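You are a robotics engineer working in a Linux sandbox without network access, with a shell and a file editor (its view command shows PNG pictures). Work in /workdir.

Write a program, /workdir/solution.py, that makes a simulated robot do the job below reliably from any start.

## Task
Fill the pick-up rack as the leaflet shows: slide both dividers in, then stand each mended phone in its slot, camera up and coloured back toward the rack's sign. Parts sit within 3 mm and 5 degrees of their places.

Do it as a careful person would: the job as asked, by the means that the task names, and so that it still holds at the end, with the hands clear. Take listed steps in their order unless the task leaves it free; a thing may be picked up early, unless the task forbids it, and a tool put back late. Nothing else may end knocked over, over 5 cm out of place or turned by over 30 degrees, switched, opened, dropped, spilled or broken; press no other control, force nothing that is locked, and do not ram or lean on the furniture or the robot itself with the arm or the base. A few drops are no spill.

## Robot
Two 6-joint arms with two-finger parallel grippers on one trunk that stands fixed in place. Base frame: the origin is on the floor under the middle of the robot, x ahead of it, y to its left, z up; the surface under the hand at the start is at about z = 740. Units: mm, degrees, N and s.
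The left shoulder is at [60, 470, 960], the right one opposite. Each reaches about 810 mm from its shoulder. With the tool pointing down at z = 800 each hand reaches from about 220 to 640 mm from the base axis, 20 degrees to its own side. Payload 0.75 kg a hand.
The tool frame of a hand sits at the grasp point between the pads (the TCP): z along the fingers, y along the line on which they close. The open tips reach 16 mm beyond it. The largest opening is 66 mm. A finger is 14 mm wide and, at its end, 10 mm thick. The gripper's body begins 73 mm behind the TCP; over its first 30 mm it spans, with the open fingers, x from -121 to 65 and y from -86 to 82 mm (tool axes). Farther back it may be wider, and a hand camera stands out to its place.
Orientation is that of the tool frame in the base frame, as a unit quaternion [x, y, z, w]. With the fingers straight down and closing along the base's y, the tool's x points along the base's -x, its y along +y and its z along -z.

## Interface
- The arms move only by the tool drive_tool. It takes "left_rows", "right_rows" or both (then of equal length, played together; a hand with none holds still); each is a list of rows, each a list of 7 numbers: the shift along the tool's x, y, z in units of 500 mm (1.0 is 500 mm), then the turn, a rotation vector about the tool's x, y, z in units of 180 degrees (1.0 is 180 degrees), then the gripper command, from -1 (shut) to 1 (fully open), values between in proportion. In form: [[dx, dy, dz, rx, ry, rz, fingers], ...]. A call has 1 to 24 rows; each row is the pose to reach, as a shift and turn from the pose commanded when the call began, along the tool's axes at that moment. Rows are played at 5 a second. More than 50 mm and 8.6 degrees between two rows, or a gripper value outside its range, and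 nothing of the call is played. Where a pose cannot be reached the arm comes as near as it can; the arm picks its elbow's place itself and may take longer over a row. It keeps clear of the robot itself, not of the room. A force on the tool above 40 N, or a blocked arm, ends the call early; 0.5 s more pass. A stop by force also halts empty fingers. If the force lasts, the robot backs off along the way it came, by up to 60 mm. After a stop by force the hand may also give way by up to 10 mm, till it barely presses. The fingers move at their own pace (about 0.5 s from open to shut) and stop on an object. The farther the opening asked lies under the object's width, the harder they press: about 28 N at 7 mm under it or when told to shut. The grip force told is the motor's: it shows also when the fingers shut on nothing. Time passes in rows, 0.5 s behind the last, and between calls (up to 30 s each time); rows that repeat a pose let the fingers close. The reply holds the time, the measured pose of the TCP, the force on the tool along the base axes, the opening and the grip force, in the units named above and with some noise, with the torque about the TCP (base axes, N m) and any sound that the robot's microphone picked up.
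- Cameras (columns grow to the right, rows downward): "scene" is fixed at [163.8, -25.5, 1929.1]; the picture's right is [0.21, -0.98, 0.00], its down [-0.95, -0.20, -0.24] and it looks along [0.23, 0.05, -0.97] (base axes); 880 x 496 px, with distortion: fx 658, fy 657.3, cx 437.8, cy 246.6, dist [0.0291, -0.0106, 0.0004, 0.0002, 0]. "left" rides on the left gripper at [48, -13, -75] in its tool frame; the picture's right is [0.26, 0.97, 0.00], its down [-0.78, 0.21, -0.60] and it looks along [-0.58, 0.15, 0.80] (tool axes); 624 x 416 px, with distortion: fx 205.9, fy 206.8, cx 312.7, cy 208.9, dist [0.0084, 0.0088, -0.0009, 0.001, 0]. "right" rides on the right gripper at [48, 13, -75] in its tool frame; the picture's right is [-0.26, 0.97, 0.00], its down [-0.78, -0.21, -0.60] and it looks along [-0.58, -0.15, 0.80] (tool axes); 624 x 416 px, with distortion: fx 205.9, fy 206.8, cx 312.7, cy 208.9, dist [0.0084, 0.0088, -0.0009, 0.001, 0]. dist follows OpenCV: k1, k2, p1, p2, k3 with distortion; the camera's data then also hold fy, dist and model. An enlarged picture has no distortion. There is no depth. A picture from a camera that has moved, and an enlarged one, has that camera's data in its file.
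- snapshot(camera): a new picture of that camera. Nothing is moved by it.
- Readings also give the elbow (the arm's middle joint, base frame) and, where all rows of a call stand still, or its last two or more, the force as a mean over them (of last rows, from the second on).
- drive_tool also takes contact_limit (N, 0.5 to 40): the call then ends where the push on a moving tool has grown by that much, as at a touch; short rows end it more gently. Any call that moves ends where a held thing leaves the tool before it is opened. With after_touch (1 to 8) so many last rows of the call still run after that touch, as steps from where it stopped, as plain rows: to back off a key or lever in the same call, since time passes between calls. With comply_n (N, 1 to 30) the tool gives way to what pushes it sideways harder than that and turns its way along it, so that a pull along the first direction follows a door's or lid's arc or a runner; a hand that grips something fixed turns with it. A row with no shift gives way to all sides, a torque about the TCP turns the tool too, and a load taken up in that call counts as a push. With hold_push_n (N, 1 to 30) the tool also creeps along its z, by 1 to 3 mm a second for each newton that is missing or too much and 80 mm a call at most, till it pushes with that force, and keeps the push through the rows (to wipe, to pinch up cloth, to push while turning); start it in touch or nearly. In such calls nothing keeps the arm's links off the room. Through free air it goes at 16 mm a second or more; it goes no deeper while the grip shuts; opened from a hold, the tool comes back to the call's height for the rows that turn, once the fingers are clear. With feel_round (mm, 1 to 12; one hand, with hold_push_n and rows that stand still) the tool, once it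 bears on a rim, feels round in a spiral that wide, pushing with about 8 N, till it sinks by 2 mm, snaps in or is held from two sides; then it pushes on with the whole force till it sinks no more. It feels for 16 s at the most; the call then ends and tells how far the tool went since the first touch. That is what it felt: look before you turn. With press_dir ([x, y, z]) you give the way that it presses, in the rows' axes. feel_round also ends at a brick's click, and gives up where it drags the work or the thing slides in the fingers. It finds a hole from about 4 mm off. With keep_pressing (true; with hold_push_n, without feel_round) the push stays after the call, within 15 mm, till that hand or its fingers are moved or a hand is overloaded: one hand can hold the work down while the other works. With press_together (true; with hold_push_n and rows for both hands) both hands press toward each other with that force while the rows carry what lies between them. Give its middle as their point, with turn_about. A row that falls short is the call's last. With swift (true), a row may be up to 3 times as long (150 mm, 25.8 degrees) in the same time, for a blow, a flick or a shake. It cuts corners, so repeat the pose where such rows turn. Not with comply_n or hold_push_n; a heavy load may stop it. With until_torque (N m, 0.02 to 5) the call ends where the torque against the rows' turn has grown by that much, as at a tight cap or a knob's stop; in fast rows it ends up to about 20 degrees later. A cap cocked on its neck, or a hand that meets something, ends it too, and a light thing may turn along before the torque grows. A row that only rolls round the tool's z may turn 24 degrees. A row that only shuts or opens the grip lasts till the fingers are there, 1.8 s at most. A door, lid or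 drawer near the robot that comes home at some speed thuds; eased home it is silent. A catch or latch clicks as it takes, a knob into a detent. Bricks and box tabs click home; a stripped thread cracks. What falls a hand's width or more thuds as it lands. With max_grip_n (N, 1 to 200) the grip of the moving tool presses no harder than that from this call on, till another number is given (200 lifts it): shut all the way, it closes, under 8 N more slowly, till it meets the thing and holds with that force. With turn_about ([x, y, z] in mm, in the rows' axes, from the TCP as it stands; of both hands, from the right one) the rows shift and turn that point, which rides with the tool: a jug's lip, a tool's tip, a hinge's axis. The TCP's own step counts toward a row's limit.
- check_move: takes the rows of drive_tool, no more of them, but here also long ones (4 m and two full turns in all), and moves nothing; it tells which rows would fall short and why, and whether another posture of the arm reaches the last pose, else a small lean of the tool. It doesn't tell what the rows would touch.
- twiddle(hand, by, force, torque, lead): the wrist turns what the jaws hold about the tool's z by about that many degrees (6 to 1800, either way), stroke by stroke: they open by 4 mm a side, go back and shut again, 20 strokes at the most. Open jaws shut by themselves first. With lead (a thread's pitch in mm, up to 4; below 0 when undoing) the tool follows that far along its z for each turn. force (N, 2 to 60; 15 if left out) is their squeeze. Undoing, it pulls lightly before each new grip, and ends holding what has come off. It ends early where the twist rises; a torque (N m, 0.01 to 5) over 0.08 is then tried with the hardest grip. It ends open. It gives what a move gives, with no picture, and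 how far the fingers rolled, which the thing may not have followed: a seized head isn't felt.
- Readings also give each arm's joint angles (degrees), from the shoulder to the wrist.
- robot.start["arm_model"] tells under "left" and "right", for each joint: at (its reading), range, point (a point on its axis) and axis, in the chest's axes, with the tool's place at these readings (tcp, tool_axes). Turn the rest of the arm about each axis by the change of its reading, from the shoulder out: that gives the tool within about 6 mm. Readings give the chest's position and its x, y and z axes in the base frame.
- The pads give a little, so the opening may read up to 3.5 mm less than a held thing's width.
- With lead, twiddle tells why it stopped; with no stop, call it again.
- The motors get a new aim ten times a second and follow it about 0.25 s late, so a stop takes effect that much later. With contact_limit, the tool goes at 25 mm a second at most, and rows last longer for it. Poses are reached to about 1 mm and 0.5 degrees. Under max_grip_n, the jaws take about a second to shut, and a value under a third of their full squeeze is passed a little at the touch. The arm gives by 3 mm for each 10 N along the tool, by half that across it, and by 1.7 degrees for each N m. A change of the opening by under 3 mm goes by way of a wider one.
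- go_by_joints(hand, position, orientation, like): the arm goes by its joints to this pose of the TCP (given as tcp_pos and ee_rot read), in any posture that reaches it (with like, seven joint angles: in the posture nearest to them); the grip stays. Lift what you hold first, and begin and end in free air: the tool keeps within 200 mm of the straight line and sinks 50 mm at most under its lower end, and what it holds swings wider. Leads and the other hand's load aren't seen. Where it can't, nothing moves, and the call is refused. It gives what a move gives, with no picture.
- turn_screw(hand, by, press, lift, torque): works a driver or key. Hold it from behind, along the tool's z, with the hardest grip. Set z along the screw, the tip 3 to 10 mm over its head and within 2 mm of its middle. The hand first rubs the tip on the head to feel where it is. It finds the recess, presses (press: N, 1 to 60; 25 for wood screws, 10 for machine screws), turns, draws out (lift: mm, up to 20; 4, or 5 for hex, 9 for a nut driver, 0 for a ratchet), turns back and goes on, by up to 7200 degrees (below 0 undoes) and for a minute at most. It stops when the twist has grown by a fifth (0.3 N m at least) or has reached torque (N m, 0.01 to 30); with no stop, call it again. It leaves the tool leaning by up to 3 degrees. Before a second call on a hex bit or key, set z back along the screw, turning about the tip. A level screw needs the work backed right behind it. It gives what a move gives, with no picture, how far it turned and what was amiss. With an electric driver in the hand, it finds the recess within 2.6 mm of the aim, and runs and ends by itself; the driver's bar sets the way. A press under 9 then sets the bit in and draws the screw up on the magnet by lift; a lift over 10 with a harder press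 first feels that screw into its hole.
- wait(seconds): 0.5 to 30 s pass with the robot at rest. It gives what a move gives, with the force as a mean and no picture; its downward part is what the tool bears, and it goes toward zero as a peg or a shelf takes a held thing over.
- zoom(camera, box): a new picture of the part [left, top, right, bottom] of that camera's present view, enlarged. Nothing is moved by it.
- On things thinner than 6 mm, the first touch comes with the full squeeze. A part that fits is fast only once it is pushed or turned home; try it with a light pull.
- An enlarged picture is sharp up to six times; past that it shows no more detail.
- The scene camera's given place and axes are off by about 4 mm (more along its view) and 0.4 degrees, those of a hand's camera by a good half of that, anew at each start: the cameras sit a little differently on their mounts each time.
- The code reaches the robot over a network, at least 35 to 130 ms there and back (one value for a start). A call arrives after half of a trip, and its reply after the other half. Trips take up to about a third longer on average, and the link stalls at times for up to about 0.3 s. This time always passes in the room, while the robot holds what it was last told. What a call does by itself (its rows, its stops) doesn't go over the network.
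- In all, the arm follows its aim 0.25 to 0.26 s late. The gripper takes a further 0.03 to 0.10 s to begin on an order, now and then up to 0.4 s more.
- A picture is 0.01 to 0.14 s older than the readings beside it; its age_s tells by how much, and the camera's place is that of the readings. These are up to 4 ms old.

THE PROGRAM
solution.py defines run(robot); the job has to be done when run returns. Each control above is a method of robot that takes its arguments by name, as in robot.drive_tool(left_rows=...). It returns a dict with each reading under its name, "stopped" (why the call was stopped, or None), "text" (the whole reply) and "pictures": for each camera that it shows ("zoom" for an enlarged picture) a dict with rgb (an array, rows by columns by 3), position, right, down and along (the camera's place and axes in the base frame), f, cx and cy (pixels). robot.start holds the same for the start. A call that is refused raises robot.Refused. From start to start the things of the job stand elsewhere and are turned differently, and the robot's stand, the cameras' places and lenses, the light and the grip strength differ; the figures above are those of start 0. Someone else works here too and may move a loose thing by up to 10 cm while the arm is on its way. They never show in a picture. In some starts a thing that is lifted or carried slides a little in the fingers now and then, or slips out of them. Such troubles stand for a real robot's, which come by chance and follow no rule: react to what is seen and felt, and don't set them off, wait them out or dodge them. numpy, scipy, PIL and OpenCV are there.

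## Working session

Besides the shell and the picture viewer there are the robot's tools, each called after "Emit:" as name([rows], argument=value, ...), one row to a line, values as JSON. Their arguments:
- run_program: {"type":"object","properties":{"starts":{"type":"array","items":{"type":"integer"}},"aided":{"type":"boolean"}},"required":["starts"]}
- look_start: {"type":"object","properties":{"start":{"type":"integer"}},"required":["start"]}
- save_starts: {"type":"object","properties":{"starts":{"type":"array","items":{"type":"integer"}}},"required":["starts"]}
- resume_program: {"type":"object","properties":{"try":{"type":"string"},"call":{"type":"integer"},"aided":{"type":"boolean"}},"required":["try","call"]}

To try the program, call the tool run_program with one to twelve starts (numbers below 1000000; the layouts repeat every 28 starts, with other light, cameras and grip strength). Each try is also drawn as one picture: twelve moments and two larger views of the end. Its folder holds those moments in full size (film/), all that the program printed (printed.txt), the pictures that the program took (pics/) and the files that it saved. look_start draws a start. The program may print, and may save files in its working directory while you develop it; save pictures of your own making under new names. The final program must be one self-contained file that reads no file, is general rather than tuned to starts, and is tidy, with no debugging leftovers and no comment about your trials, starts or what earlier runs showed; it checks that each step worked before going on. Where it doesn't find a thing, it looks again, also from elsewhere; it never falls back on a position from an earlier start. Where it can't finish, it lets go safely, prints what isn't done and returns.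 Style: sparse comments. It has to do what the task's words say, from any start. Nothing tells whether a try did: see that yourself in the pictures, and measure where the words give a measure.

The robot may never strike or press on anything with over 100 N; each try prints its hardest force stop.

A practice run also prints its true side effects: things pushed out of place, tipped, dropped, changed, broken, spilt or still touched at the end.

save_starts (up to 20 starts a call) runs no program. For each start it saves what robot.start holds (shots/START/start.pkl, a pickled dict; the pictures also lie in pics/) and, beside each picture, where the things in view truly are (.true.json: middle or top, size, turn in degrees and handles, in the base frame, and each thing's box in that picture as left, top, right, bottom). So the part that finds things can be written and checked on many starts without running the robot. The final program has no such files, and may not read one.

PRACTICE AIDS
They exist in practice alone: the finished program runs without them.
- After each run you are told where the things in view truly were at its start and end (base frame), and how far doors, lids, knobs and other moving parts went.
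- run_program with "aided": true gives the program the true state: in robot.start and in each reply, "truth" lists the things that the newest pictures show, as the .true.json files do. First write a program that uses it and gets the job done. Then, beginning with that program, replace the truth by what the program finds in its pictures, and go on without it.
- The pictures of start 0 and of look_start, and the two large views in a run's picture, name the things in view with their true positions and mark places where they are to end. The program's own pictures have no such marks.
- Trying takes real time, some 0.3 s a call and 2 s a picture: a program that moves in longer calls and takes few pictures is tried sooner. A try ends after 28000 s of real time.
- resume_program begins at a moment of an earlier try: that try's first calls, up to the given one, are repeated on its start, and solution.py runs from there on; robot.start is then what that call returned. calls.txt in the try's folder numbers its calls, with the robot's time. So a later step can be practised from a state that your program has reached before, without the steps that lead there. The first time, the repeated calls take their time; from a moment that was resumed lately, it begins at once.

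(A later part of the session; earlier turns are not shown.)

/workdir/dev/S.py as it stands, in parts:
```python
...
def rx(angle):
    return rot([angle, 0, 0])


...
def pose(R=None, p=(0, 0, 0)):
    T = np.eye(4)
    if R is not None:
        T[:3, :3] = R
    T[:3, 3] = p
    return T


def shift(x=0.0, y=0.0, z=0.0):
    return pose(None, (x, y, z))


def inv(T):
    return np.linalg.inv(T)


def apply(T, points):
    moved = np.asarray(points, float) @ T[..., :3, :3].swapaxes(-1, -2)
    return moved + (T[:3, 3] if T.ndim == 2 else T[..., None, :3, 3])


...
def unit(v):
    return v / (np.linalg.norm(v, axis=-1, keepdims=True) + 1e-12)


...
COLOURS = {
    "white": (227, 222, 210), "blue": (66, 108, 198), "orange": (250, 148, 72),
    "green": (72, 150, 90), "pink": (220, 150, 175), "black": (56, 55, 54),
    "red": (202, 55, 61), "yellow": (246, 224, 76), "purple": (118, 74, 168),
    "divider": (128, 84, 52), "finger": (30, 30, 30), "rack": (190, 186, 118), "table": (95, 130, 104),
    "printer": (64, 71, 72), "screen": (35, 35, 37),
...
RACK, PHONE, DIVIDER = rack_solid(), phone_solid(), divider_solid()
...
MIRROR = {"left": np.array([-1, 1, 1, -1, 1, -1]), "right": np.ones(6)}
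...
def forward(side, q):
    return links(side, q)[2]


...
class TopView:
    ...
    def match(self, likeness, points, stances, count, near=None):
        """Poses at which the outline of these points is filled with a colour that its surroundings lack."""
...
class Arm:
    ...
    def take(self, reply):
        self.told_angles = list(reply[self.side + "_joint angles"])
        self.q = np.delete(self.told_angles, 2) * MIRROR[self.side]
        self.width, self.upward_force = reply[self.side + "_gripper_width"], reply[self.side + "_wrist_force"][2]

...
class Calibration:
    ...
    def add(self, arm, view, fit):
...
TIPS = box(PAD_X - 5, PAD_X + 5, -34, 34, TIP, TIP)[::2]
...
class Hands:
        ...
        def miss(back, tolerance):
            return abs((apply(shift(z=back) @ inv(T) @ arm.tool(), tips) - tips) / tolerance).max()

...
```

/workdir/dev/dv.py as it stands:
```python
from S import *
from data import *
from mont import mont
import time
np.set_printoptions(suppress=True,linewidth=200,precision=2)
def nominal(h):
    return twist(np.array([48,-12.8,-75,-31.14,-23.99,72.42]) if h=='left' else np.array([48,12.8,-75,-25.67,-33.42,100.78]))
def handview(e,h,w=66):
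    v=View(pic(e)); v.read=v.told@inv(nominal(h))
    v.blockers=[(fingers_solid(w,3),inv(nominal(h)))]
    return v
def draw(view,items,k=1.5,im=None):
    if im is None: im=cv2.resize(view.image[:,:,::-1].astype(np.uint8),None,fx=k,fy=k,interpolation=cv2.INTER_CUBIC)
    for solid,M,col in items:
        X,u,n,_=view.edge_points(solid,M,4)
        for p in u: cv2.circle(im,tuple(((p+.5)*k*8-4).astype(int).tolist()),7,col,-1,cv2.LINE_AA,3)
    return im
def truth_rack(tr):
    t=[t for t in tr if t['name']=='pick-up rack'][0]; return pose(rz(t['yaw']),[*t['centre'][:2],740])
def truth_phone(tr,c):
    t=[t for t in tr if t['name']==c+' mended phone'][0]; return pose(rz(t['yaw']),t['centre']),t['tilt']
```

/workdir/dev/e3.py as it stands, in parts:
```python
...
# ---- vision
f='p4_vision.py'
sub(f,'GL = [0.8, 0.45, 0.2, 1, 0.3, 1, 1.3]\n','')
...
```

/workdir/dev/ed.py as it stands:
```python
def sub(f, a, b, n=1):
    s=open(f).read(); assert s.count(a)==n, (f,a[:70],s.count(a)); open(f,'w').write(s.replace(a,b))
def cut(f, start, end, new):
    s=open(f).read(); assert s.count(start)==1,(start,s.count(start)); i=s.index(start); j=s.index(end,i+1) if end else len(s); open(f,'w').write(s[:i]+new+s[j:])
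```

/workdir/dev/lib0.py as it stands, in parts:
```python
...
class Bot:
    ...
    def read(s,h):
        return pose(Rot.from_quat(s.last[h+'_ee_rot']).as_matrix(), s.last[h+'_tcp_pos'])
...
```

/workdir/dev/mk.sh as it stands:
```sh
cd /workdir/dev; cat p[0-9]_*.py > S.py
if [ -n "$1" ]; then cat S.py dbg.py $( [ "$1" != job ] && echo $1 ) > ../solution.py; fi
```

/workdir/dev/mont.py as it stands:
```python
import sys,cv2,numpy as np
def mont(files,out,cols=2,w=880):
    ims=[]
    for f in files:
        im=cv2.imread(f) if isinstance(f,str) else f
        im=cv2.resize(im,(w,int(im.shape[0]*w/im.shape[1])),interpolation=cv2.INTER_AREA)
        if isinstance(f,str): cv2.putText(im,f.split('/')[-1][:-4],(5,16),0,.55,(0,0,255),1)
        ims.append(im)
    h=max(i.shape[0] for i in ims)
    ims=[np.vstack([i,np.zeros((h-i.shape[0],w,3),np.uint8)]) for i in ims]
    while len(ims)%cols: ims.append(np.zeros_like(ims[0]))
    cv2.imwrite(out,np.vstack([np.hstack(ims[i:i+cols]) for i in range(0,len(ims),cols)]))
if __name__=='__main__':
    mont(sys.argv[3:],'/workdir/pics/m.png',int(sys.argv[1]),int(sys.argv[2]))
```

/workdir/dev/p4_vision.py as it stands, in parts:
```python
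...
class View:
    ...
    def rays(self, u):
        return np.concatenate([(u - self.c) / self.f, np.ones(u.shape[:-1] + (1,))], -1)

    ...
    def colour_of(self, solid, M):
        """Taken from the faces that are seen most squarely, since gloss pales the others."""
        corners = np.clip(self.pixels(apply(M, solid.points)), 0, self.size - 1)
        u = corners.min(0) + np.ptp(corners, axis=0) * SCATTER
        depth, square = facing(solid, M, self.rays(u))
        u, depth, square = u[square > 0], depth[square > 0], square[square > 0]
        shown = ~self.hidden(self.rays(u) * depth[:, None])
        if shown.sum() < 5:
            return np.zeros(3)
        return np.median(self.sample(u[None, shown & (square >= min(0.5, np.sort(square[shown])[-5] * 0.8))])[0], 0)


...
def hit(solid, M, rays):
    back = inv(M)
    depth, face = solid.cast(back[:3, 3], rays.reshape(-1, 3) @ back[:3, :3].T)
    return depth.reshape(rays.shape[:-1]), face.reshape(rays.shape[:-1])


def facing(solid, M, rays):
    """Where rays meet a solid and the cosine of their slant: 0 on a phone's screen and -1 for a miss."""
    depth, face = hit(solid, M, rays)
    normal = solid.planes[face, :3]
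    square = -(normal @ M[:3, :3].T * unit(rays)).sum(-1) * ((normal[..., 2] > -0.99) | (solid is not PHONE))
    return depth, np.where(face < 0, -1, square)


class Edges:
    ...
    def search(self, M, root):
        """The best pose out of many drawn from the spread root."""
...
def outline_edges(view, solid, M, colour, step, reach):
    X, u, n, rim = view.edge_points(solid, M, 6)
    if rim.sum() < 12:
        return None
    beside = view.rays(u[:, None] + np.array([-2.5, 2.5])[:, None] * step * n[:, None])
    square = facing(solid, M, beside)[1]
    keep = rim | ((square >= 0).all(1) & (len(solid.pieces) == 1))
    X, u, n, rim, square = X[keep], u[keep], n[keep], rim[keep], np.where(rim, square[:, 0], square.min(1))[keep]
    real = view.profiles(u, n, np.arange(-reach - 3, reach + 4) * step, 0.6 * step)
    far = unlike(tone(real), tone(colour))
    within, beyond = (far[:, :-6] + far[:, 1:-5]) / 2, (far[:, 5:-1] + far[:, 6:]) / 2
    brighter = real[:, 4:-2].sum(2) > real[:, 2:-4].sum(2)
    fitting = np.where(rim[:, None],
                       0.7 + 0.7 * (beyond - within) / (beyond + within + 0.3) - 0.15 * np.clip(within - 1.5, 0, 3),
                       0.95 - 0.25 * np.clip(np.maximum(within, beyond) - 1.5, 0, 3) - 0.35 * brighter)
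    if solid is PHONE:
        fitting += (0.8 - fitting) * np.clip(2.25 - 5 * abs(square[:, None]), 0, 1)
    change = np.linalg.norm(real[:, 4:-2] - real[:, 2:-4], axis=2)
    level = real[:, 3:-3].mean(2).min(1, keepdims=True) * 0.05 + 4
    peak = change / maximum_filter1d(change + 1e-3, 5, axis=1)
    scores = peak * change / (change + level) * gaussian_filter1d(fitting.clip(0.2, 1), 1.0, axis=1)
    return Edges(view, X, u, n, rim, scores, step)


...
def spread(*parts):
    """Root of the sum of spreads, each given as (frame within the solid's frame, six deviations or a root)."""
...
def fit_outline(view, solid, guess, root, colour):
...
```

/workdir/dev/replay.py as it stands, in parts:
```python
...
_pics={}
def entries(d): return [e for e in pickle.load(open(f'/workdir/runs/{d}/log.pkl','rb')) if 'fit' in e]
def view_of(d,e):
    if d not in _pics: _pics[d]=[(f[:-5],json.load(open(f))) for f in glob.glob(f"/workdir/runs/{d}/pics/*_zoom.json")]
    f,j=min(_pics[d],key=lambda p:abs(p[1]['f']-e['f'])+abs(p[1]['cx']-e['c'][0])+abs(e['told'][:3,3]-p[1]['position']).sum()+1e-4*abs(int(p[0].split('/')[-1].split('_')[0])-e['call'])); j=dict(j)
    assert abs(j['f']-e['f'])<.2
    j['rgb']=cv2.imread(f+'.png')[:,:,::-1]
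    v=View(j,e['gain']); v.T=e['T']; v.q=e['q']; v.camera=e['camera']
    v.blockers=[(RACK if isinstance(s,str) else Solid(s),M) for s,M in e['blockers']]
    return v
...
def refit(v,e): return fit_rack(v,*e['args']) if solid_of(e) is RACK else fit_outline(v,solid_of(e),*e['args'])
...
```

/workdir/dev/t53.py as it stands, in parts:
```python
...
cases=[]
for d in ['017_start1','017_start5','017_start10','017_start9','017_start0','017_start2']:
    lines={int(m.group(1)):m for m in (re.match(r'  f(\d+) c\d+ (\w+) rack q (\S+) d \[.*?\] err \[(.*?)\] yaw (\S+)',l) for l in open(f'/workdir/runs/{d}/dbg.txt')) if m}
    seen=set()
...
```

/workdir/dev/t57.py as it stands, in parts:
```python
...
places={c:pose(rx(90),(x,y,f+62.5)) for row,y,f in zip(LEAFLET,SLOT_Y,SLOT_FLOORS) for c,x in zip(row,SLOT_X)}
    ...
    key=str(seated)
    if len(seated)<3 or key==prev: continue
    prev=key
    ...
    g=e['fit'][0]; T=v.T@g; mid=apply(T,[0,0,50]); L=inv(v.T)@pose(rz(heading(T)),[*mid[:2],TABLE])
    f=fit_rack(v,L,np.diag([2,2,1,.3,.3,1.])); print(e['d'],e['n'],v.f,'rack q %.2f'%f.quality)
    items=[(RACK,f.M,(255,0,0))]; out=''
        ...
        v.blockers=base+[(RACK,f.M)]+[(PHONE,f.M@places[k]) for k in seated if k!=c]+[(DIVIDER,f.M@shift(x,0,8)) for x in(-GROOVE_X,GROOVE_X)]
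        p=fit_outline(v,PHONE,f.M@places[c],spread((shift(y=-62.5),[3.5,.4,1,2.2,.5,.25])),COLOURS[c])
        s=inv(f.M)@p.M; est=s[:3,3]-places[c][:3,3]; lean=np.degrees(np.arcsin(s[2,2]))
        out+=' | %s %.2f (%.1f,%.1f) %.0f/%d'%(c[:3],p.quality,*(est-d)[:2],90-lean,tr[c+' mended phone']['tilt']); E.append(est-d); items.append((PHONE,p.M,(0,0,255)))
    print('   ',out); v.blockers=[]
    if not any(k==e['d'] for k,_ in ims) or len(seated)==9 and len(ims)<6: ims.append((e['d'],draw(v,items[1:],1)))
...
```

View /workdir/pics/m.png

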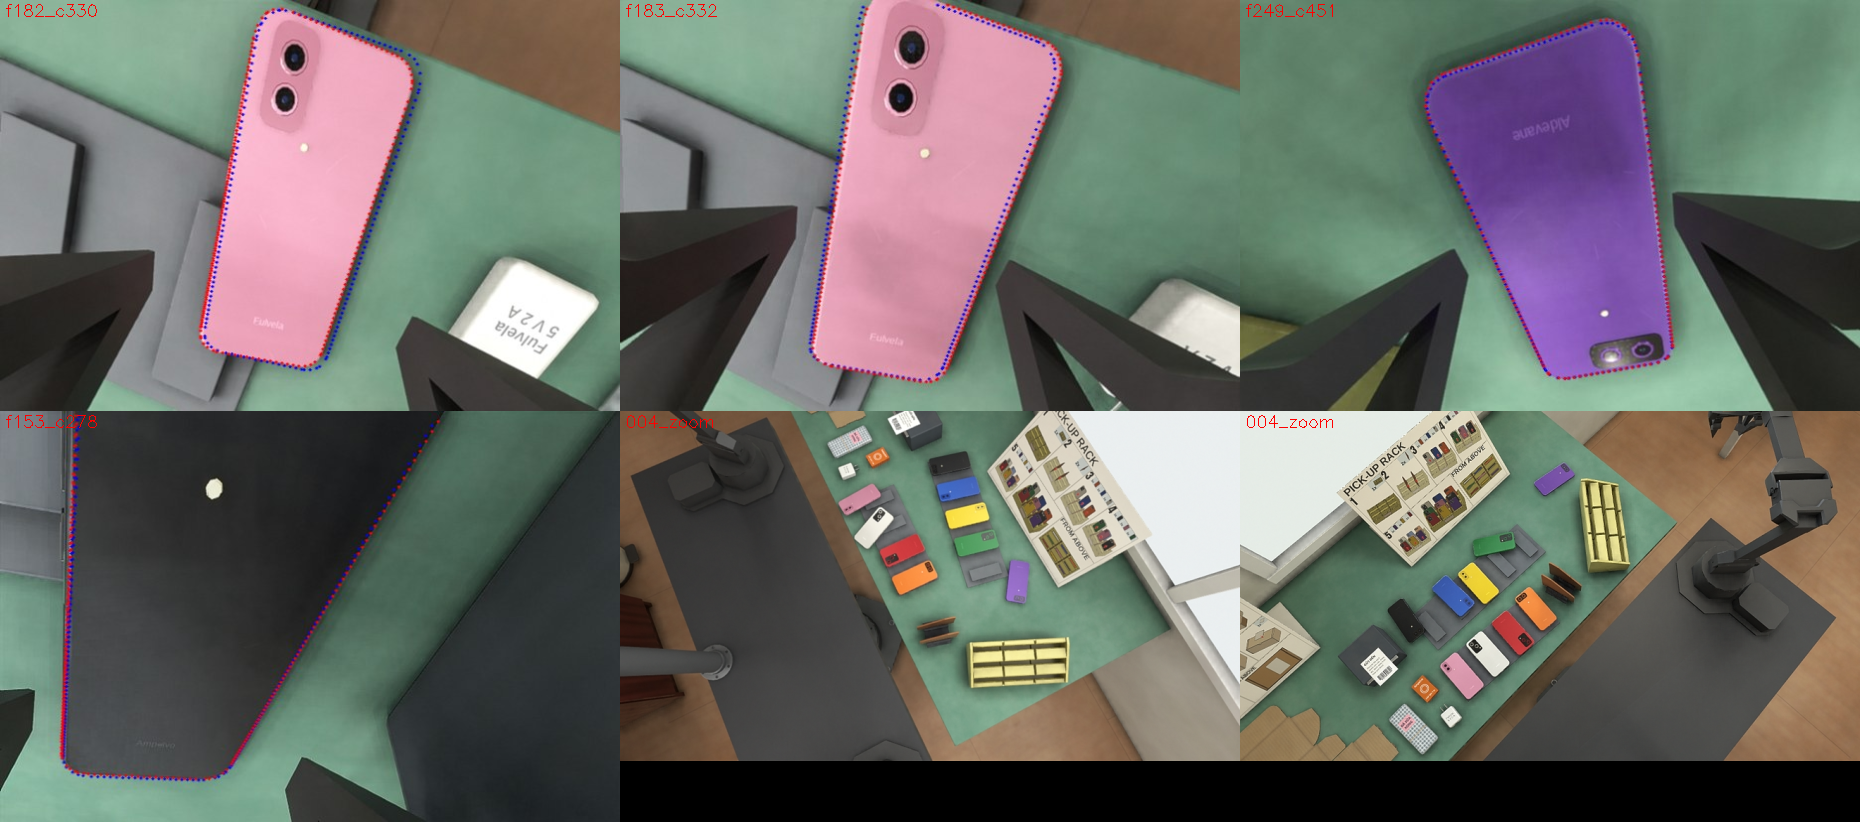

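```bash
cd /workdir/dev; cat > t58.py <<'E'
from replay import *
import re
# for every wide pick: fingertip heights (true frame) and bite at the moment before the grip
for d in ['017_start10','017_start9','017_start5','017_start1']:
    log=pickle.load(open(f'/workdir/runs/{d}/log.pkl','rb')); txt=open(f'/workdir/runs/{d}/dbg.txt').read().split('\n')
    fits={e['n']:e for e in log if 'fit' in e}; mode=None
    for i,l in enumerate(txt):
        if l.startswith(' > '): mode=l.split()[1]
        m=re.match(r'  f(\d+) c\d+ (left|right) (\w+) phone q \S+ .* err \[(.*?)\] yaw \S+ \(tilt (\d+)/(\d+)',l)
        if m and mode=='pick': last=m
        g=re.match(r'    grip c(\d+) (left|right) (\S+) w (\S+)',l)
        if g and mode=='pick' and 'line' in txt[i-1]+txt[i-2] and 'phone' in [t for t in txt[:i] if t.startswith(' > pick')][-1] and int(g.group(1))-fits[int(last.group(1))]['call']<14 and ('HOLD' in txt[i+1] or 'Trying' in txt[i+2]+txt[i+3]) and int(g.group(1))>fits[int(last.group(1))]['call']:
            e=fits[int(last.group(1))]; side=g.group(2)
            ln=[t for t in txt[i-2:i] if 'line' in t][-1]; c=int(re.search(r'c(\d+)',ln).group(1))
            r=[x for x in log if 'reply' in x and x['call']==c][0]['reply']; q=np.delete(r[side+'_joint angles'],2)*MIRROR[side]
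            lens=inv(forward(side,e['q']))@e['told']
            tool=e['T']@inv(lens)@inv(forward(side,e['q']))@forward(side,q); P=e['T']@e['fit'][0]; G=inv(P)@tool
            dz=float(last.group(4).split()[2]); tz=apply(tool,TIPS)[:,2]-dz-740
            print(d[4:],c,last.group(3)[:3],'tilt',last.group(6),'bite',(4+apply(G,TIPS)[:,2]*-1).round(1),'z',tz.round(1),re.sub(r'\s+',' ',ln[ln.index('off'):]).replace('off ','')[:90],'OK' if 'HOLD' in txt[i+1] else 'FAIL')
E
python3 t58.py | cut -c1-175
```

```text
start10 145 ora tilt 0 bite [16.  16.1 16.  16. ] z [2.9 3.  2.9 3. ] [ 0.2 0.5 -0.9 0. 0. 0.3] F [-3.3 4.8 4.1] w 66.3 OK
start10 192 blu tilt 0 bite [14.3 14.4 16.  16.1] z [5.3 4.3 3.5 2.5] [-0.1 -1. 0.4 0. 0.1 0.2] F [-26.3 12.8 5. ] w 66.0 OK
start10 240 whi tilt 9 bite [11.6 12.  13.4 13.7] z [13.3  8.3 10.2  5.3] [ 0.4 -1.4 -0.9 0.1 0.1 0. ] F [-8.1 7.6 6.1] w 66.0 OK
start10 287 bla tilt 0 bite [15.1 15.2 15.1 15.2] z [4.2 3.4 3.9 3.1] [-0.4 0.1 0.5 -0. -0.1 0. ] F [-26.5 8.6 4.5] w 66.2 OK
start10 336 pin tilt 18 bite [5.4 5.3 3.8 3.6] z [21.5  0.9 23.1  2.6] [-0.9 0.1 -3.7 0.1 -0.4 -0.5] F [-12.3 10.7 20.5] w 66.2 FAIL
start10 357 pin tilt 18 bite [7.  6.9 6.9 6.8] z [20.1 -0.3 20.2 -0.2] [ 0.3 0.6 -2.8 0.1 0.2 -0.5] F [-8.8 9.2 18. ] w 66.2 FAIL
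start10 375 pin tilt 18 bite [6.9 7.  6.9 7.1] z [20.6 -0.3 20.5 -0.3] [-1.8 -0.9 -2.4 0.1 -0.3 -0.4] F [-17.3 14.6 20.1] w 66.0 FAIL
start10 393 pin tilt 18 bite [ 5.3  4.9  0.4 -0.1] z [21.3  0.9 26.1  5.6] [ 0.5 0.8 -5.4 0.2 -0.3 -0.6] F [ 9.9 5.2 19.4] w 65.8 FAIL
start10 412 pin tilt 18 bite [6.6 6.1 3.3 2.8] z [20.   0.  23.3  3.3] [-1. 0.3 -4.5 -0.3 -0.4 -0.2] F [ 2.6 7.3 17. ] w 65.8 FAIL
start10 442 gre tilt 0 bite [ 9.1  8.7 15.5 15.1] z [10.1 10.1  3.7  3.7] [ 1.5 1.1 -0.6 -0.5 0.3 0.2] F [-18.2 20.8 5.1] w 65.8 OK
start10 499 pur tilt 4 bite [ 7.1  7.3 10.5 10.7] z [ 0.6  5.5 -2.8  2. ] [-0. -1.3 0.3 0.3 0.1 0.1] F [-23.1 -12.5 5.1] w 65.7 OK
start10 571 yel tilt 0 bite [16.4 16.4 13.  13. ] z [2.4 2.5 6.  6. ] [ 1.6 0.7 -1.3 0. 0.3 -0.1] F [-21. 16.6 4.1] w 66.1 OK
start10 641 red tilt 0 bite [18.1 17.5 18.1 17.5] z [1.3 1.1 1.3 1.1] [ 1.6 0.9 1.5 -0.5 0.2 0.3] F [-1.6 0.6 5.8] w 66.0 OK
start10 763 pin tilt 18 bite [7.9 7.9 7.9 7.8] z [18.8 -1.6 19.  -1.4] [ 1.4 0.2 -2.8 0.1 0.1 -0.7] F [-14.4 14. 24.4] w 66.3 FAIL
start10 777 pin tilt 18 bite [ 4.8  4.7 -0.1 -0.2] z [22.3  1.5 27.1  6.2] [ 0.3 -0.3 -5.9 0.2 -0.4 -0.1] F [ 8.4 5.2 20.6] w 66.2 FAIL
start10 791 pin tilt 18 bite [6.4 6.4 3.  3. ] z [20.3  0.3 23.7  3.7] [-1. -0.8 -4.3 0.2 -0.2 -0.3] F [ 9.3 2.6 16.7] w 66.2 FAIL
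start10 805 pin tilt 18 bite [7.3 7.4 7.3 7.4] z [19.9 -0.8 19.9 -0.7] [ 0.6 -0.8 -2.2 0.1 0.2 -0.5] F [-10.5 11.2 21.6] w 66.3 OK
start9 138 ora tilt 0 bite [ 6.  10.3  9.4 13.8] z [13.1  8.5  9.7  5.1] [-0.2 0.4 1.2 -0.3 0.1 -0.1] F [-10. 23.6 5.5] w 65.9 OK
start9 189 blu tilt 0 bite [ 2.8  7.6  7.7 12.6] z [16.3 11.2 11.4  6.3] [ 0.3 0.6 -1.4 0. 0.2 -0.1] F [-21.4 20.3 4.2] w 65.9 OK
start9 236 whi tilt 0 bite [12.9 13.  12.9 12.9] z [6.  6.1 6.  6.1] [ 0.4 -1. -0.1 0.2 0.2 -0.3] F [ 1.4 -0.8 4.9] w 65.9 OK
start9 282 bla tilt 12 bite [16.4  0.8 19.7  4.2] z [6.4 7.2 2.7 3.4] [-2. -2.1 -2.8 0.1 -0.2 0.3] F [-16.4 6.6 7.7] w 65.8 FAIL
start9 301 bla tilt 12 bite [18.8  3.3 20.5  5. ] z [3.  4.  1.  1.9] [-1. 0.4 -2.2 0.1 -0.1 0.2] F [-22.9 11.8 6.5] w 65.8 OK
start9 349 pin tilt 0 bite [13.1 12.7 13.1 12.6] z [5.8 6.5 5.8 6.4] [ 0.5 0.9 -1.4 -0.2 0.3 -0. ] F [ 2.1 -2.1 5.1] w 66.0 OK
start9 393 gre tilt 9 bite [11.  11.6  6.   6.6] z [10.8  0.6 14.9  4.7] [ 0.6 1.3 -0.1 0.4 0.1 0.3] F [-23.9 -12.1 5.9] w 66.2 OK
start9 453 pur tilt 0 bite [10.   9.6 10.   9.7] z [-1.9 -1.7 -1.9 -1.7] [-0.8 0.5 -0.5 -0.1 -0.2 0.3] F [14.3 0.8 11.7] w 64.1 FAIL
start9 470 pur tilt 0 bite [7.1 6.9 8.8 8.7] z [ 0.9  1.  -0.8 -0.7] [ 0.9 0.7 -1. -0. 0.1 0.2] F [-28.1 -2.7 6.2] w 65.3 OK
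start9 531 yel tilt 0 bite [ 2.3  6.7  8.7 13.1] z [16.8 12.1 10.3  5.7] [ 0.9 1.6 0.4 -0.5 0.2 -0.2] F [-15.7 24.1 5.6] w 66.0 OK
start9 592 red tilt 0 bite [11.1 10.8 11.1 10.9] z [7.9 8.2 7.9 8.2] [-0.5 -1. -1.9 0. -0.4 -0.1] F [ 1.6 -2.2 4.1] w 66.1 OK
start5 138 ora tilt 0 bite [4.6 4.8 6.4 6.5] z [14.6 14.1 12.8 12.3] [-0.9 -1.4 -0.3 0.2 -0.2 0.3] F [-10. 17.1 5.4] w 66.1 OK
start5 211 blu tilt 0 bite [11.5 10.9 11.3 10.8] z [7.4 8.1 7.5 8.3] [ 1.5 -0.3 0.6 -0.3 0.6 0.2] F [-14.2 9.4 4.9] w 65.9 OK
start5 268 whi tilt 0 bite [7.7 7.4 9.4 9.1] z [11.7 11.1 10.   9.5] [-1.1 -2. -0.4 -0.1 0.2 0. ] F [-8.8 7.8 5.9] w 65.9 OK
start5 310 bla tilt 0 bite [8.4 8.1 8.4 8.1] z [10.6 10.9 10.5 10.8] [ 0.4 1.1 0.9 -0.2 0.1 -0. ] F [ 3.6 -1.9 5. ] w 66.0 OK
start5 360 pin tilt 0 bite [10.1  9.8 10.   9.8] z [9.  9.1 9.  9.1] [ 0.2 0.7 0.9 -0.1 0. 0. ] F [ 1.1 1.5 10.4] w 65.8 OK
start5 433 gre tilt 0 bite [5.4 5.5 0.4 0.5] z [13.3 13.1 18.5 18.3] [ 0.6 0.7 -0.9 -0. 0.3 0.2] F [-17.2 21.9 8.1] w 66.1 OK
start5 560 pur tilt 0 bite [12.8 12.6 14.6 14.3] z [6.1 6.7 4.3 4.9] [-0.2 -0.4 1.6 -0.2 -0.1 -0.1] F [-19. -16.2 4.7] w 65.9 OK
start5 646 yel tilt 0 bite [ 8.7  8.4 10.3 10. ] z [10.3 10.5  8.6  8.9] [ 1.6 1.4 1.1 -0.1 0.4 -0.5] F [-19.7 15.2 6. ] w 66.0 OK
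start5 695 red tilt 0 bite [9.7 9.3 9.7 9.2] z [ 8.9 10.   8.9 10. ] [ 1. 0.6 0.3 -0.2 -0.1 -0.2] F [-0.4 0.8 5.4] w 66.0 OK
start1 145 ora tilt 0 bite [11.6 11.6 11.5 11.6] z [7.4 7.4 7.5 7.5] [-0.3 1.4 -0.6 0.1 0.2 0.3] F [ 0.8 -1.8 4.6] w 66.0 OK
start1 263 whi tilt 0 bite [12.2 12.2 12.1 12.2] z [6.7 6.8 6.7 6.9] [ 0.2 -0.2 -0.3 0.2 0.1 0.2] F [ 0.8 -0.9 5.9] w 65.7 OK
start1 310 blu tilt 0 bite [ 9.6  9.9 11.3 11.5] z [9.4 9.2 7.6 7.4] [ 1.1 0.3 -0.1 0.2 0.3 0.4] F [-20.8 8.5 4.2] w 65.7 OK
start1 398 bla tilt 0 bite [11.5 11.5 11.5 11.5] z [7.9 7.5 7.6 7.2] [ 0.9 -1.6 1. -0.2 -0.1 0.5] F [26.9 -7. -7.3] w 65.7 OK
start1 456 gre tilt 0 bite [10.7 11.1  5.7  6. ] z [ 7.5  8.1 12.7 13.3] [ 0.5 0. -2.2 0.1 0.3 0.3] F [-19.7 18.1 8. ] w 65.9 OK
start1 478 gre tilt 0 bite [11.  10.8  6.   5.8] z [ 7.7  7.8 12.8 12.9] [-0.5 1.4 -1.9 -0.1 0.1 0. ] F [-19.4 16.9 9.3] w 66.2 OK
start1 524 pin tilt 0 bite [13.2 13.  13.2 13. ] z [5.7 6.  5.8 6.1] [ 0.8 0. 0.3 -0.1 -0. 0.2] F [-9.9 4. 5.6] w 65.8 OK
start1 589 pur tilt 0 bite [ 8.4  3.9  2.  -2.5] z [10.3 15.  16.8 21.5] [ 0.9 -2.1 -3. 0.2 -0.1 -0. ] F [-18.3 -19.3 9.4] w 66.0 OK
start1 652 red tilt 0 bite [12.1 12.  12.1 12. ] z [7.  7.  6.9 7. ] [ 0. -0.2 0.1 -0. -0. 0.1] F [ 2.5 -2.5 4.8] w 65.8 OK
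start1 719 yel tilt 0 bite [ 8.1  8.  11.4 11.3] z [11.  10.9  7.6  7.6] [ 2.5 -0.1 -0.4 -0.1 0.6 0.1] F [-20.8 14.6 4.3] w 66.0 OK
```

```bash
cd /workdir/runs/017_start2; grep -n "divider" dbg.txt | sed -e 's/  */ /g' | cut -c1-150 | sed -n 1,40p | grep -v scene | head -12; python3 ../../dev/mont.py 3 620 f062_c074.jpg f063_c074.jpg $(grep "right right divider\|right left divider" dbg.txt | awk '{print $1"_"sprintf("c%03d",substr($2,2))".jpg"}' | sed -n '3p;5p') $(grep "right right divider\|right left divider" ../017_start0/dbg.txt | awk '{print "../017_start0/"$1"_"sprintf("c%03d",substr($2,2))".jpg"}' | sed -n '1,2p')
```

```text
72: > pick 72 t 74.5 right divider
74: f062 c74 right right divider q 0.42 col 0.3 d [-2.8 1.2 3.5 -0.1 3. 2.7] err [7.1 1.3 0.1] yaw 2.7 (tilt 1/2)
75: f063 c74 right right divider q 0.35 col 0.3 d [-1.1 -1.8 0.8 -0.2 3. 0.4] err [ 7.4 2.7 -2.7] yaw -179.6 (tilt 5/2)
76:Trying again: the right divider is not where it was.
96: > pick 90 t 91.4 right divider
98: f082 c92 right right divider q 0.38 col 0.3 d [-3.8 0.7 3.5 -0. 3. 3. ] err [6.5 2.3 0.4] yaw 3.0 (tilt 1/2)
99: f083 c92 right right divider q 0.36 col 0.3 d [ 0.7 -1.1 1.9 -0.3 1.9 0.5] err [ 6.6 3.6 -1.1] yaw -179.5 (tilt 4/2)
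100:Trying again: the right divider is not where it was.
120: > pick 108 t 108.0 right divider
122: f102 c110 right right divider q 0.44 col 0.2 d [-3. 0.4 3.5 -0.1 3. 2.8] err [6.2 1.6 0.1] yaw 2.7 (tilt 1/2)
123: f103 c110 right right divider q 0.35 col 0.3 d [ 0.2 -0.9 2.4 -0.3 1.7 0.4] err [ 6.3 2.9 -1.1] yaw -179.7 (tilt 3/2)
124:Trying again: the right divider is not where it was.
```

View /workdir/pics/m.png

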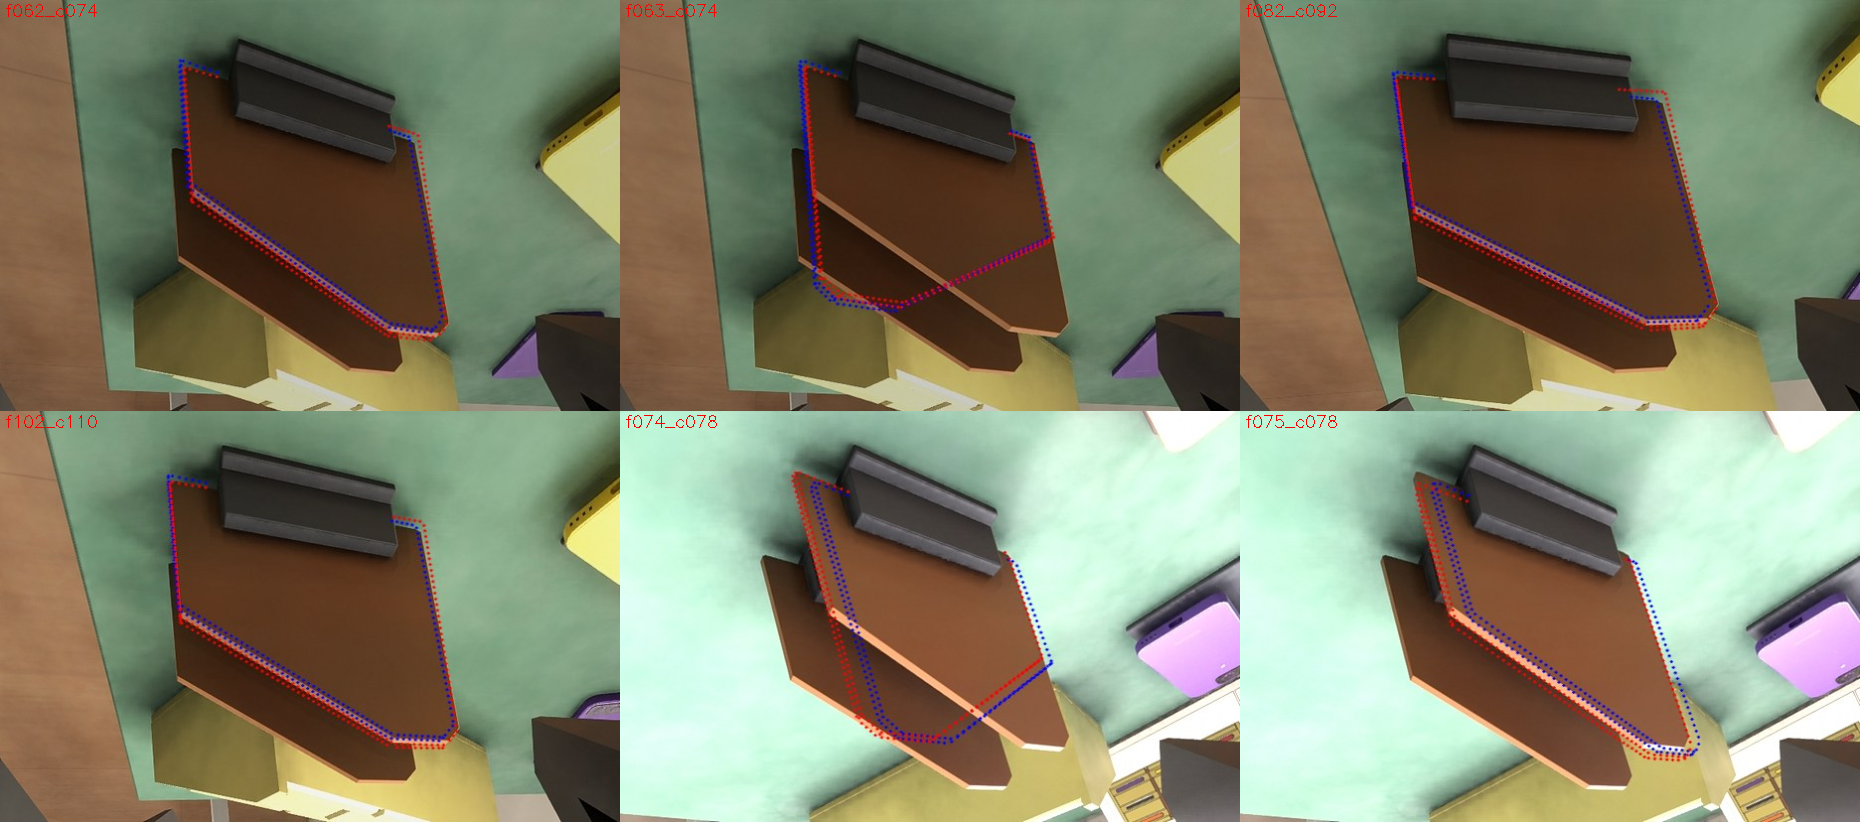

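```bash
cd /workdir/dev; mkdir -p old/v6; cp p[0-9]_*.py dbg.py old/v6/; cp S.py S_old.py; python3 - <<'E'
from ed import *
sub('p4_vision.py','''    square = facing(solid, M, beside)[1]
    keep = rim | ((square >= 0).all(1) & (len(solid.pieces) == 1))
    X, u, n, rim, square = X[keep], u[keep], n[keep], rim[keep], np.where(rim, square[:, 0], square.min(1))[keep]
''','''    _, square, normal = facing(solid, M, beside)
    keep = rim | ((square >= 0).all(1) & (len(solid.pieces) == 1))
    X, u, n, rim, square = X[keep], u[keep], n[keep], rim[keep], np.where(rim, square[:, 0], square.min(1))[keep]
    more_lit = np.diff(normal[keep] @ view.T[2, :3])
''')
sub('p4_vision.py','''    brighter = real[:, 4:-2].sum(2) > real[:, 2:-4].sum(2)
''','''    against_light = np.clip(-2 * more_lit * np.sign((real[:, 4:-2] - real[:, 2:-4]).sum(2)), 0, 1)
''')
sub('p4_vision.py','''                       0.95 - 0.25 * np.clip(np.maximum(within, beyond) - 1.5, 0, 3) - 0.35 * brighter)
    if solid is PHONE:
        fitting += (0.8 - fitting) * np.clip(2.25 - 5 * abs(square[:, None]), 0, 1)
''','''                       0.9 - 0.25 * np.clip(np.maximum(within, beyond) - 1.5, 0, 3))
    if solid is PHONE:
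        fitting += (0.8 - fitting) * np.clip(2.25 - 5 * abs(square[:, None]), 0, 1)
    fitting -= 0.35 * against_light * ~rim[:, None]
''')
sub('p4_vision.py','''    """Where rays meet a solid and the cosine of their slant: 0 on a phone's screen and -1 for a miss."""
    depth, face = hit(solid, M, rays)
    normal = solid.planes[face, :3]
    square = -(normal @ M[:3, :3].T * unit(rays)).sum(-1) * ((normal[..., 2] > -0.99) | (solid is not PHONE))
    return depth, np.where(face < 0, -1, square)
''','''    """Where rays meet a solid, the cosine of their slant (0 on a phone's screen, -1 for a miss) and the normals."""
    depth, face = hit(solid, M, rays)
    normal = solid.planes[face, :3] @ M[:3, :3].T
    square = -(normal * unit(rays)).sum(-1) * ((solid.planes[face, 2] > -0.99) | (solid is not PHONE))
    return depth, np.where(face < 0, -1, square), normal
''')
sub('p4_vision.py',"depth, square = facing(solid, M, self.rays(u))","depth, square, _ = facing(solid, M, self.rays(u))")
E
sh mk.sh; cat > t59.py <<'E'
# replays logged outline fits; compares errors with the logged ones, by kind of look
from replay import *
import re,sys,multiprocessing as mp,collections
def collect(runs):
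    cases=[]
    for d in runs:
        es={e['n']:e for e in entries(d)}; mode=''; seen=set()
        for l in open(f'/workdir/runs/{d}/dbg.txt'):
            if l.startswith(' > '): mode=l.split()[1]
            m=re.match(r'  f(\d+) c\d+ (\w+) (\w+ (phone|divider)) q (\S+) .*d \[.*?\] err \[(.*?)\] yaw (\S+)',l)
            if not m: continue
            e=es[int(m.group(1))]; err=np.array([float(x) for x in m.group(6).split()])
            if abs(err).max()>20 or (m.group(4)=='divider' and abs(float(m.group(7)))>90) or (e['call'],m.group(3)) in seen: continue
            seen.add((e['call'],m.group(3)))
            mid=[0,0,52*(m.group(4)=='divider')]
            e['mid']=mid; e['true']=apply(e['T']@e['fit'][0],mid)-err; e['d']=d; e['name']=m.group(3)
            e['cat']=m.group(4)+' '+('scene' if e['camera']=='scene' else mode); cases.append(e)
    return cases
def one(e):
    v=view_of(e['d'],e); f=refit(v,e)
    return [e['fit'][1],f.quality,*(apply(e['T']@e['fit'][0],e['mid'])-e['true']),*(apply(e['T']@f.M,e['mid'])-e['true'])]
if __name__=='__main__':
    cases=collect(['017_start%d'%k for k in (1,5,10,9,0,2)])
    by=collections.defaultdict(list)
    for e in cases: by[e['cat']].append(e)
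    cases=sum([v[::max(1,len(v)//70)] for k,v in by.items() if len(sys.argv)<2 or sys.argv[1] in k],[])
    R=np.array(mp.Pool(2).map(one,cases,8)); pickle.dump((cases,R),open('r59.pkl','wb'))
    for cat in sorted({e['cat'] for e in cases}):
        k=[i for i,e in enumerate(cases) if e['cat']==cat]; r=R[k]
        a,b=r[:,2:5].copy(),r[:,5:8].copy()
        for d in {(cases[i]['d'],cases[i]['camera']) for i in k}:
            j=[n for n,i in enumerate(k) if (cases[i]['d'],cases[i]['camera'])==d]; m=np.median(np.r_[a[j],b[j]],0); a[j]-=m; b[j]-=m
        a,b=np.linalg.norm(a,axis=1),np.linalg.norm(b,axis=1)
        print('%-20s n %3d q %.3f -> %.3f  min %.2f -> %.2f  err %.2f -> %.2f  better %d worse %d'%(cat,len(k),*r[:,:2].mean(0),*r[:,:2].min(0),a.mean(),b.mean(),(a-b>1).sum(),(b-a>1).sum()))
E
time OMP_NUM_THREADS=1 python3 t59.py
```

```text
divider insert       n   9 q 0.784 -> 0.785  min 0.69 -> 0.68  err 0.68 -> 0.70  better 0 worse 0
divider pick         n  42 q 0.739 -> 0.856  min 0.31 -> 0.70  err 1.10 -> 1.06  better 2 worse 1
divider review       n   8 q 0.778 -> 0.841  min 0.75 -> 0.80  err 0.52 -> 0.52  better 0 worse 0
divider scene        n  34 q 0.840 -> 0.897  min 0.78 -> 0.81  err 2.53 -> 2.67  better 0 worse 1
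phone calibrate      n  32 q 0.885 -> 0.882  min 0.41 -> 0.41  err 3.74 -> 3.74  better 0 worse 0
phone hand_over      n  83 q 0.821 -> 0.818  min 0.33 -> 0.33  err 1.91 -> 1.94  better 2 worse 1
phone insert         n  37 q 0.814 -> 0.813  min 0.67 -> 0.67  err 1.32 -> 1.26  better 1 worse 0
phone pick           n 133 q 0.891 -> 0.891  min 0.40 -> 0.40  err 1.12 -> 1.10  better 2 worse 0
phone review         n  77 q 0.667 -> 0.708  min 0.31 -> 0.20  err 2.50 -> 2.00  better 15 worse 0
phone scene          n  73 q 0.846 -> 0.830  min 0.53 -> 0.47  err 3.81 -> 4.02  better 2 worse 4
phone seat           n 103 q 0.805 -> 0.798  min 0.65 -> 0.61  err 1.46 -> 1.38  better 5 worse 0
real	0m53.743s
user	1m39.652s
sys	0m3.604s
```

```bash
cd /workdir/dev; python3 - <<'E'
s=open('t57.py').read()
a=s.index("        p=fit_outline(");b=s.index("        s=inv(f.M)@p.M")
s=s[:a]+"""        ps=[fit_outline(v,PHONE,f.M@places[c]@shift(0,-62.5,-.3*lean)@pose(rx(lean))@shift(y=62.5),spread((shift(y=-62.5),[3.5,.3,1.2,.15+abs(lean)/5,.6,.2])),COLOURS[c]) for lean in (0,5,-5)]
        p=max(ps,key=lambda p:p.quality); second=sorted(p.quality for p in ps)[1]
"""+s[b:]
s=s.replace("np.diag([2,2,1,.3,.3,1.])","np.diag([2,2,1,.15,.15,1.])").replace("'rack q %.2f'%f.quality)","'rack q %.2f'%f.quality,(v.T@f.M)[:2,2]*57.3)")
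s=s.replace("' | %s %.2f (%.1f,%.1f) %.0f/%d'%(c[:3],p.quality,","' |%s %.2f/%.2f (%.1f,%.1f) %.0f/%d'%(c[:2],p.quality,second,").replace("if len(seated)<3 or key==prev: continue","if len(seated)<3 or key==prev or e['n'] in (524,633,643,647,651,279): continue")
s=s.replace("print('   ',out)","print('   ',out.replace('0.','.').replace(' 90/90',''))")
open('t57.py','w').write(s)
E
python3 t57.py
```

```text
017_start1 230 2289.0 rack q 0.72 [0.01 0.02]
     |wh .86/.84 (.7,.3) |bl .86/.84 (.6,.3) |or .81/.79 (.8,-.8) |bl .70/.68 (.0,-.5)
017_start1 504 2272.5 rack q 0.78 [ 0.08 -0.01]
     |wh .83/.78 (.6,.1) |bl .84/.78 (.4,.1) |or .78/.76 (.7,-.5) |gr .77/.49 (.6,.5) 86/86 |pi .81/.78 (.1,-.6) |bl .69/.67 (-.2,-.6) |re .85/.84 (.2,.8) |ye .84/.83 (-.1,-.2) |pu .81/.78 (.4,-.5)
017_start1 597 2304.5 rack q 0.78 [0.07 0.02]
     |wh .85/.84 (.4,.1) |bl .85/.84 (.0,.8) |or .79/.74 (-.3,-.1) |gr .79/.79 (.7,2.0) 91/90 |pi .80/.75 (-.3,.6) |bl .69/.67 (-.2,-.6) 89/90 |re .84/.81 (.2,.5) |ye .85/.82 (.4,.5) |pu .82/.76 (-.1,.7)
017_start1 613 2257.6 rack q 0.78 [0.1  0.03]
     |wh .82/.49 (.1,1.0) 85/85 |bl .85/.84 (.0,.7) |or .78/.74 (-.2,-.2) |gr .86/.42 (-.1,.4) 96/97 |pi .80/.76 (-.3,.5) |bl .68/.66 (.3,.2) |re .86/.84 (.1,.4) |ye .83/.83 (-.1,-.1) |pu .82/.76 (-.0,.7)
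017_start1 639 2257.6 rack q 0.77 [-0.01  0.06]
     |wh .81/.52 (1.6,1.7) 85/85 |bl .85/.84 (1.1,.5) |or .78/.72 (.1,-.2) |gr .83/.41 (.5,1.5) 96/97 |pi .80/.79 (.7,1.9) 91/90 |bl .62/.48 (1.4,.6) 86/86 |re .86/.83 (.6,1.5) |ye .84/.82 (.5,.6) |pu .83/.25 (.3,-.4) 96/97
017_start1 657 2181.8 rack q 0.74 [ 0.09 -0.01]
     |wh .80/.78 (.1,-.7) |bl .82/.82 (.1,.1) 91/90 |or .80/.76 (-1.0,.3) |gr .82/.47 (-.6,-.4) 86/86 |pi .78/.49 (-.7,-.3) 86/86 |bl .67/.67 (-.9,-.8) 89/90 |re .84/.82 (.5,-.3) |ye .81/.76 (-.1,-.2) |pu .82/.81 (.1,-.2)
017_start1 751 2256.3 rack q 0.77 [0.11 0.01]
     |wh .83/.81 (.4,.3) |bl .86/.83 (-.5,-.7) |or .79/.71 (-.8,-.6) |gr .80/.80 (-.4,.9) 91/90 |pi .81/.77 (-.5,-.5) |bl .68/.66 (-.7,-.1) |re .84/.82 (-.4,-.0) |ye .83/.81 (-.7,-.1) |pu .82/.80 (-1.0,-.4)
017_start5 264 1867.1 rack q 0.66 [-0.06  0.06]
     |wh .88/.85 (-.8,.2) |bl .80/.80 (-.3,.3) |or .79/.75 (-.3,-.3) |gr .85/.85 (-.3,.4) |pi .87/.86 (-1.1,-1.0) 89/90 |bl .80/.77 (.1,.4)
017_start5 285 1727.2 rack q 0.67 [-0.02  0.07]
     |wh .88/.63 (.5,.2) 85/85 |bl .84/.80 (.4,.1) |or .81/.81 (1.1,.7) 91/90 |gr .84/.84 (-.3,-1.5) 88/90 |pi .88/.84 (.7,.3) |bl .77/.75 (.2,-.3)
017_start5 292 1829.3 rack q 0.66 [0.   0.03]
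     |wh .88/.59 (.5,.6) 85/85 |bl .83/.83 (1.4,1.8) 91/90 |or .82/.81 (1.0,.9) 91/90 |gr .82/.81 (.7,1.4) |pi .86/.86 (.6,.3) |bl .77/.74 (.2,.7)
017_start5 446 1817.7 rack q 0.38 [0.01 0.01]
     |wh .82/.81 (-.3,3.5) 86/90 |bl .67/.51 (-.1,2.8) 86/90 |or .67/.42 (-1.0,2.1) 85/90 |gr .74/.55 (.1,2.6) 85/90 |pi .68/.49 (-2.2,2.7) 86/90 |bl .66/.56 (-.6,2.3) 86/90 |re .80/.52 (-.7,3.2) 86/90 |ye .70/.45 (-2.0,3.4) 86/90 |pu .82/.63 (.3,6.8)
017_start10 184 2689.0 rack q 0.61 [-0.07 -0.1 ]
     |wh .80/.79 (-.1,.7) |bl .82/.80 (.2,3.3) 92/90 |or .81/.80 (-1.8,.8) |bl .73/.71 (-1.0,1.5)
017_start10 436 2673.2 rack q 0.63 [-0.08 -0.12]
     |wh .84/.83 (-.1,.6) |bl .82/.80 (.2,3.3) 92/90 |or .80/.79 (-1.7,.8) 89/90 |gr .86/.84 (.0,-.0) 89/90 |bl .78/.76 (-1.1,1.6) |re .83/.81 (-.5,.6) |ye .75/.61 (-.1,1.2) |pu .81/.80 (-1.0,1.0)
017_start10 466 2673.2 rack q 0.69 [-0.02  0.06]
     |wh .85/.78 (-.1,.3) |bl .83/.83 (.2,.9) |or .81/.81 (-.3,.1) |gr .85/.80 (.1,1.1) |bl .78/.76 (-1.0,1.3) |re .85/.81 (-.4,.2) |ye .80/.78 (-1.1,5.4) 87/90 |pu .82/.79 (-.9,.7)
017_start10 519 2674.4 rack q 0.59 [-0.06 -0.09]
     |wh .85/.83 (-.2,.3) |or .81/.80 (.2,1.2) |gr .85/.82 (.5,.6) |pi .88/.87 (-.0,.8) |bl .82/.79 (-.2,1.0) 89/90 |re .86/.84 (.4,.8) |ye .79/.61 (-.1,.9) |pu .81/.79 (-.1,1.3)
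017_start9 154 1790.8 rack q 0.66 [0.09 0.23]
     |wh .84/.82 (.8,.1) |bl .87/.80 (.6,.8) |or .85/.82 (.4,.3)
017_start9 250 1790.8 rack q 0.78 [0.01 0.17]
     |wh .87/.83 (.7,.3) |bl .88/.81 (-.0,1.1) |or .81/.37 (.7,.5) |gr .83/.79 (.8,.3) |pi .80/.73 (.9,.1) |bl .66/.63 (-.1,.8)
[-0.01  0.67  0.41] [0.67 1.19 0.37] [2.21 6.82 0.83]
```

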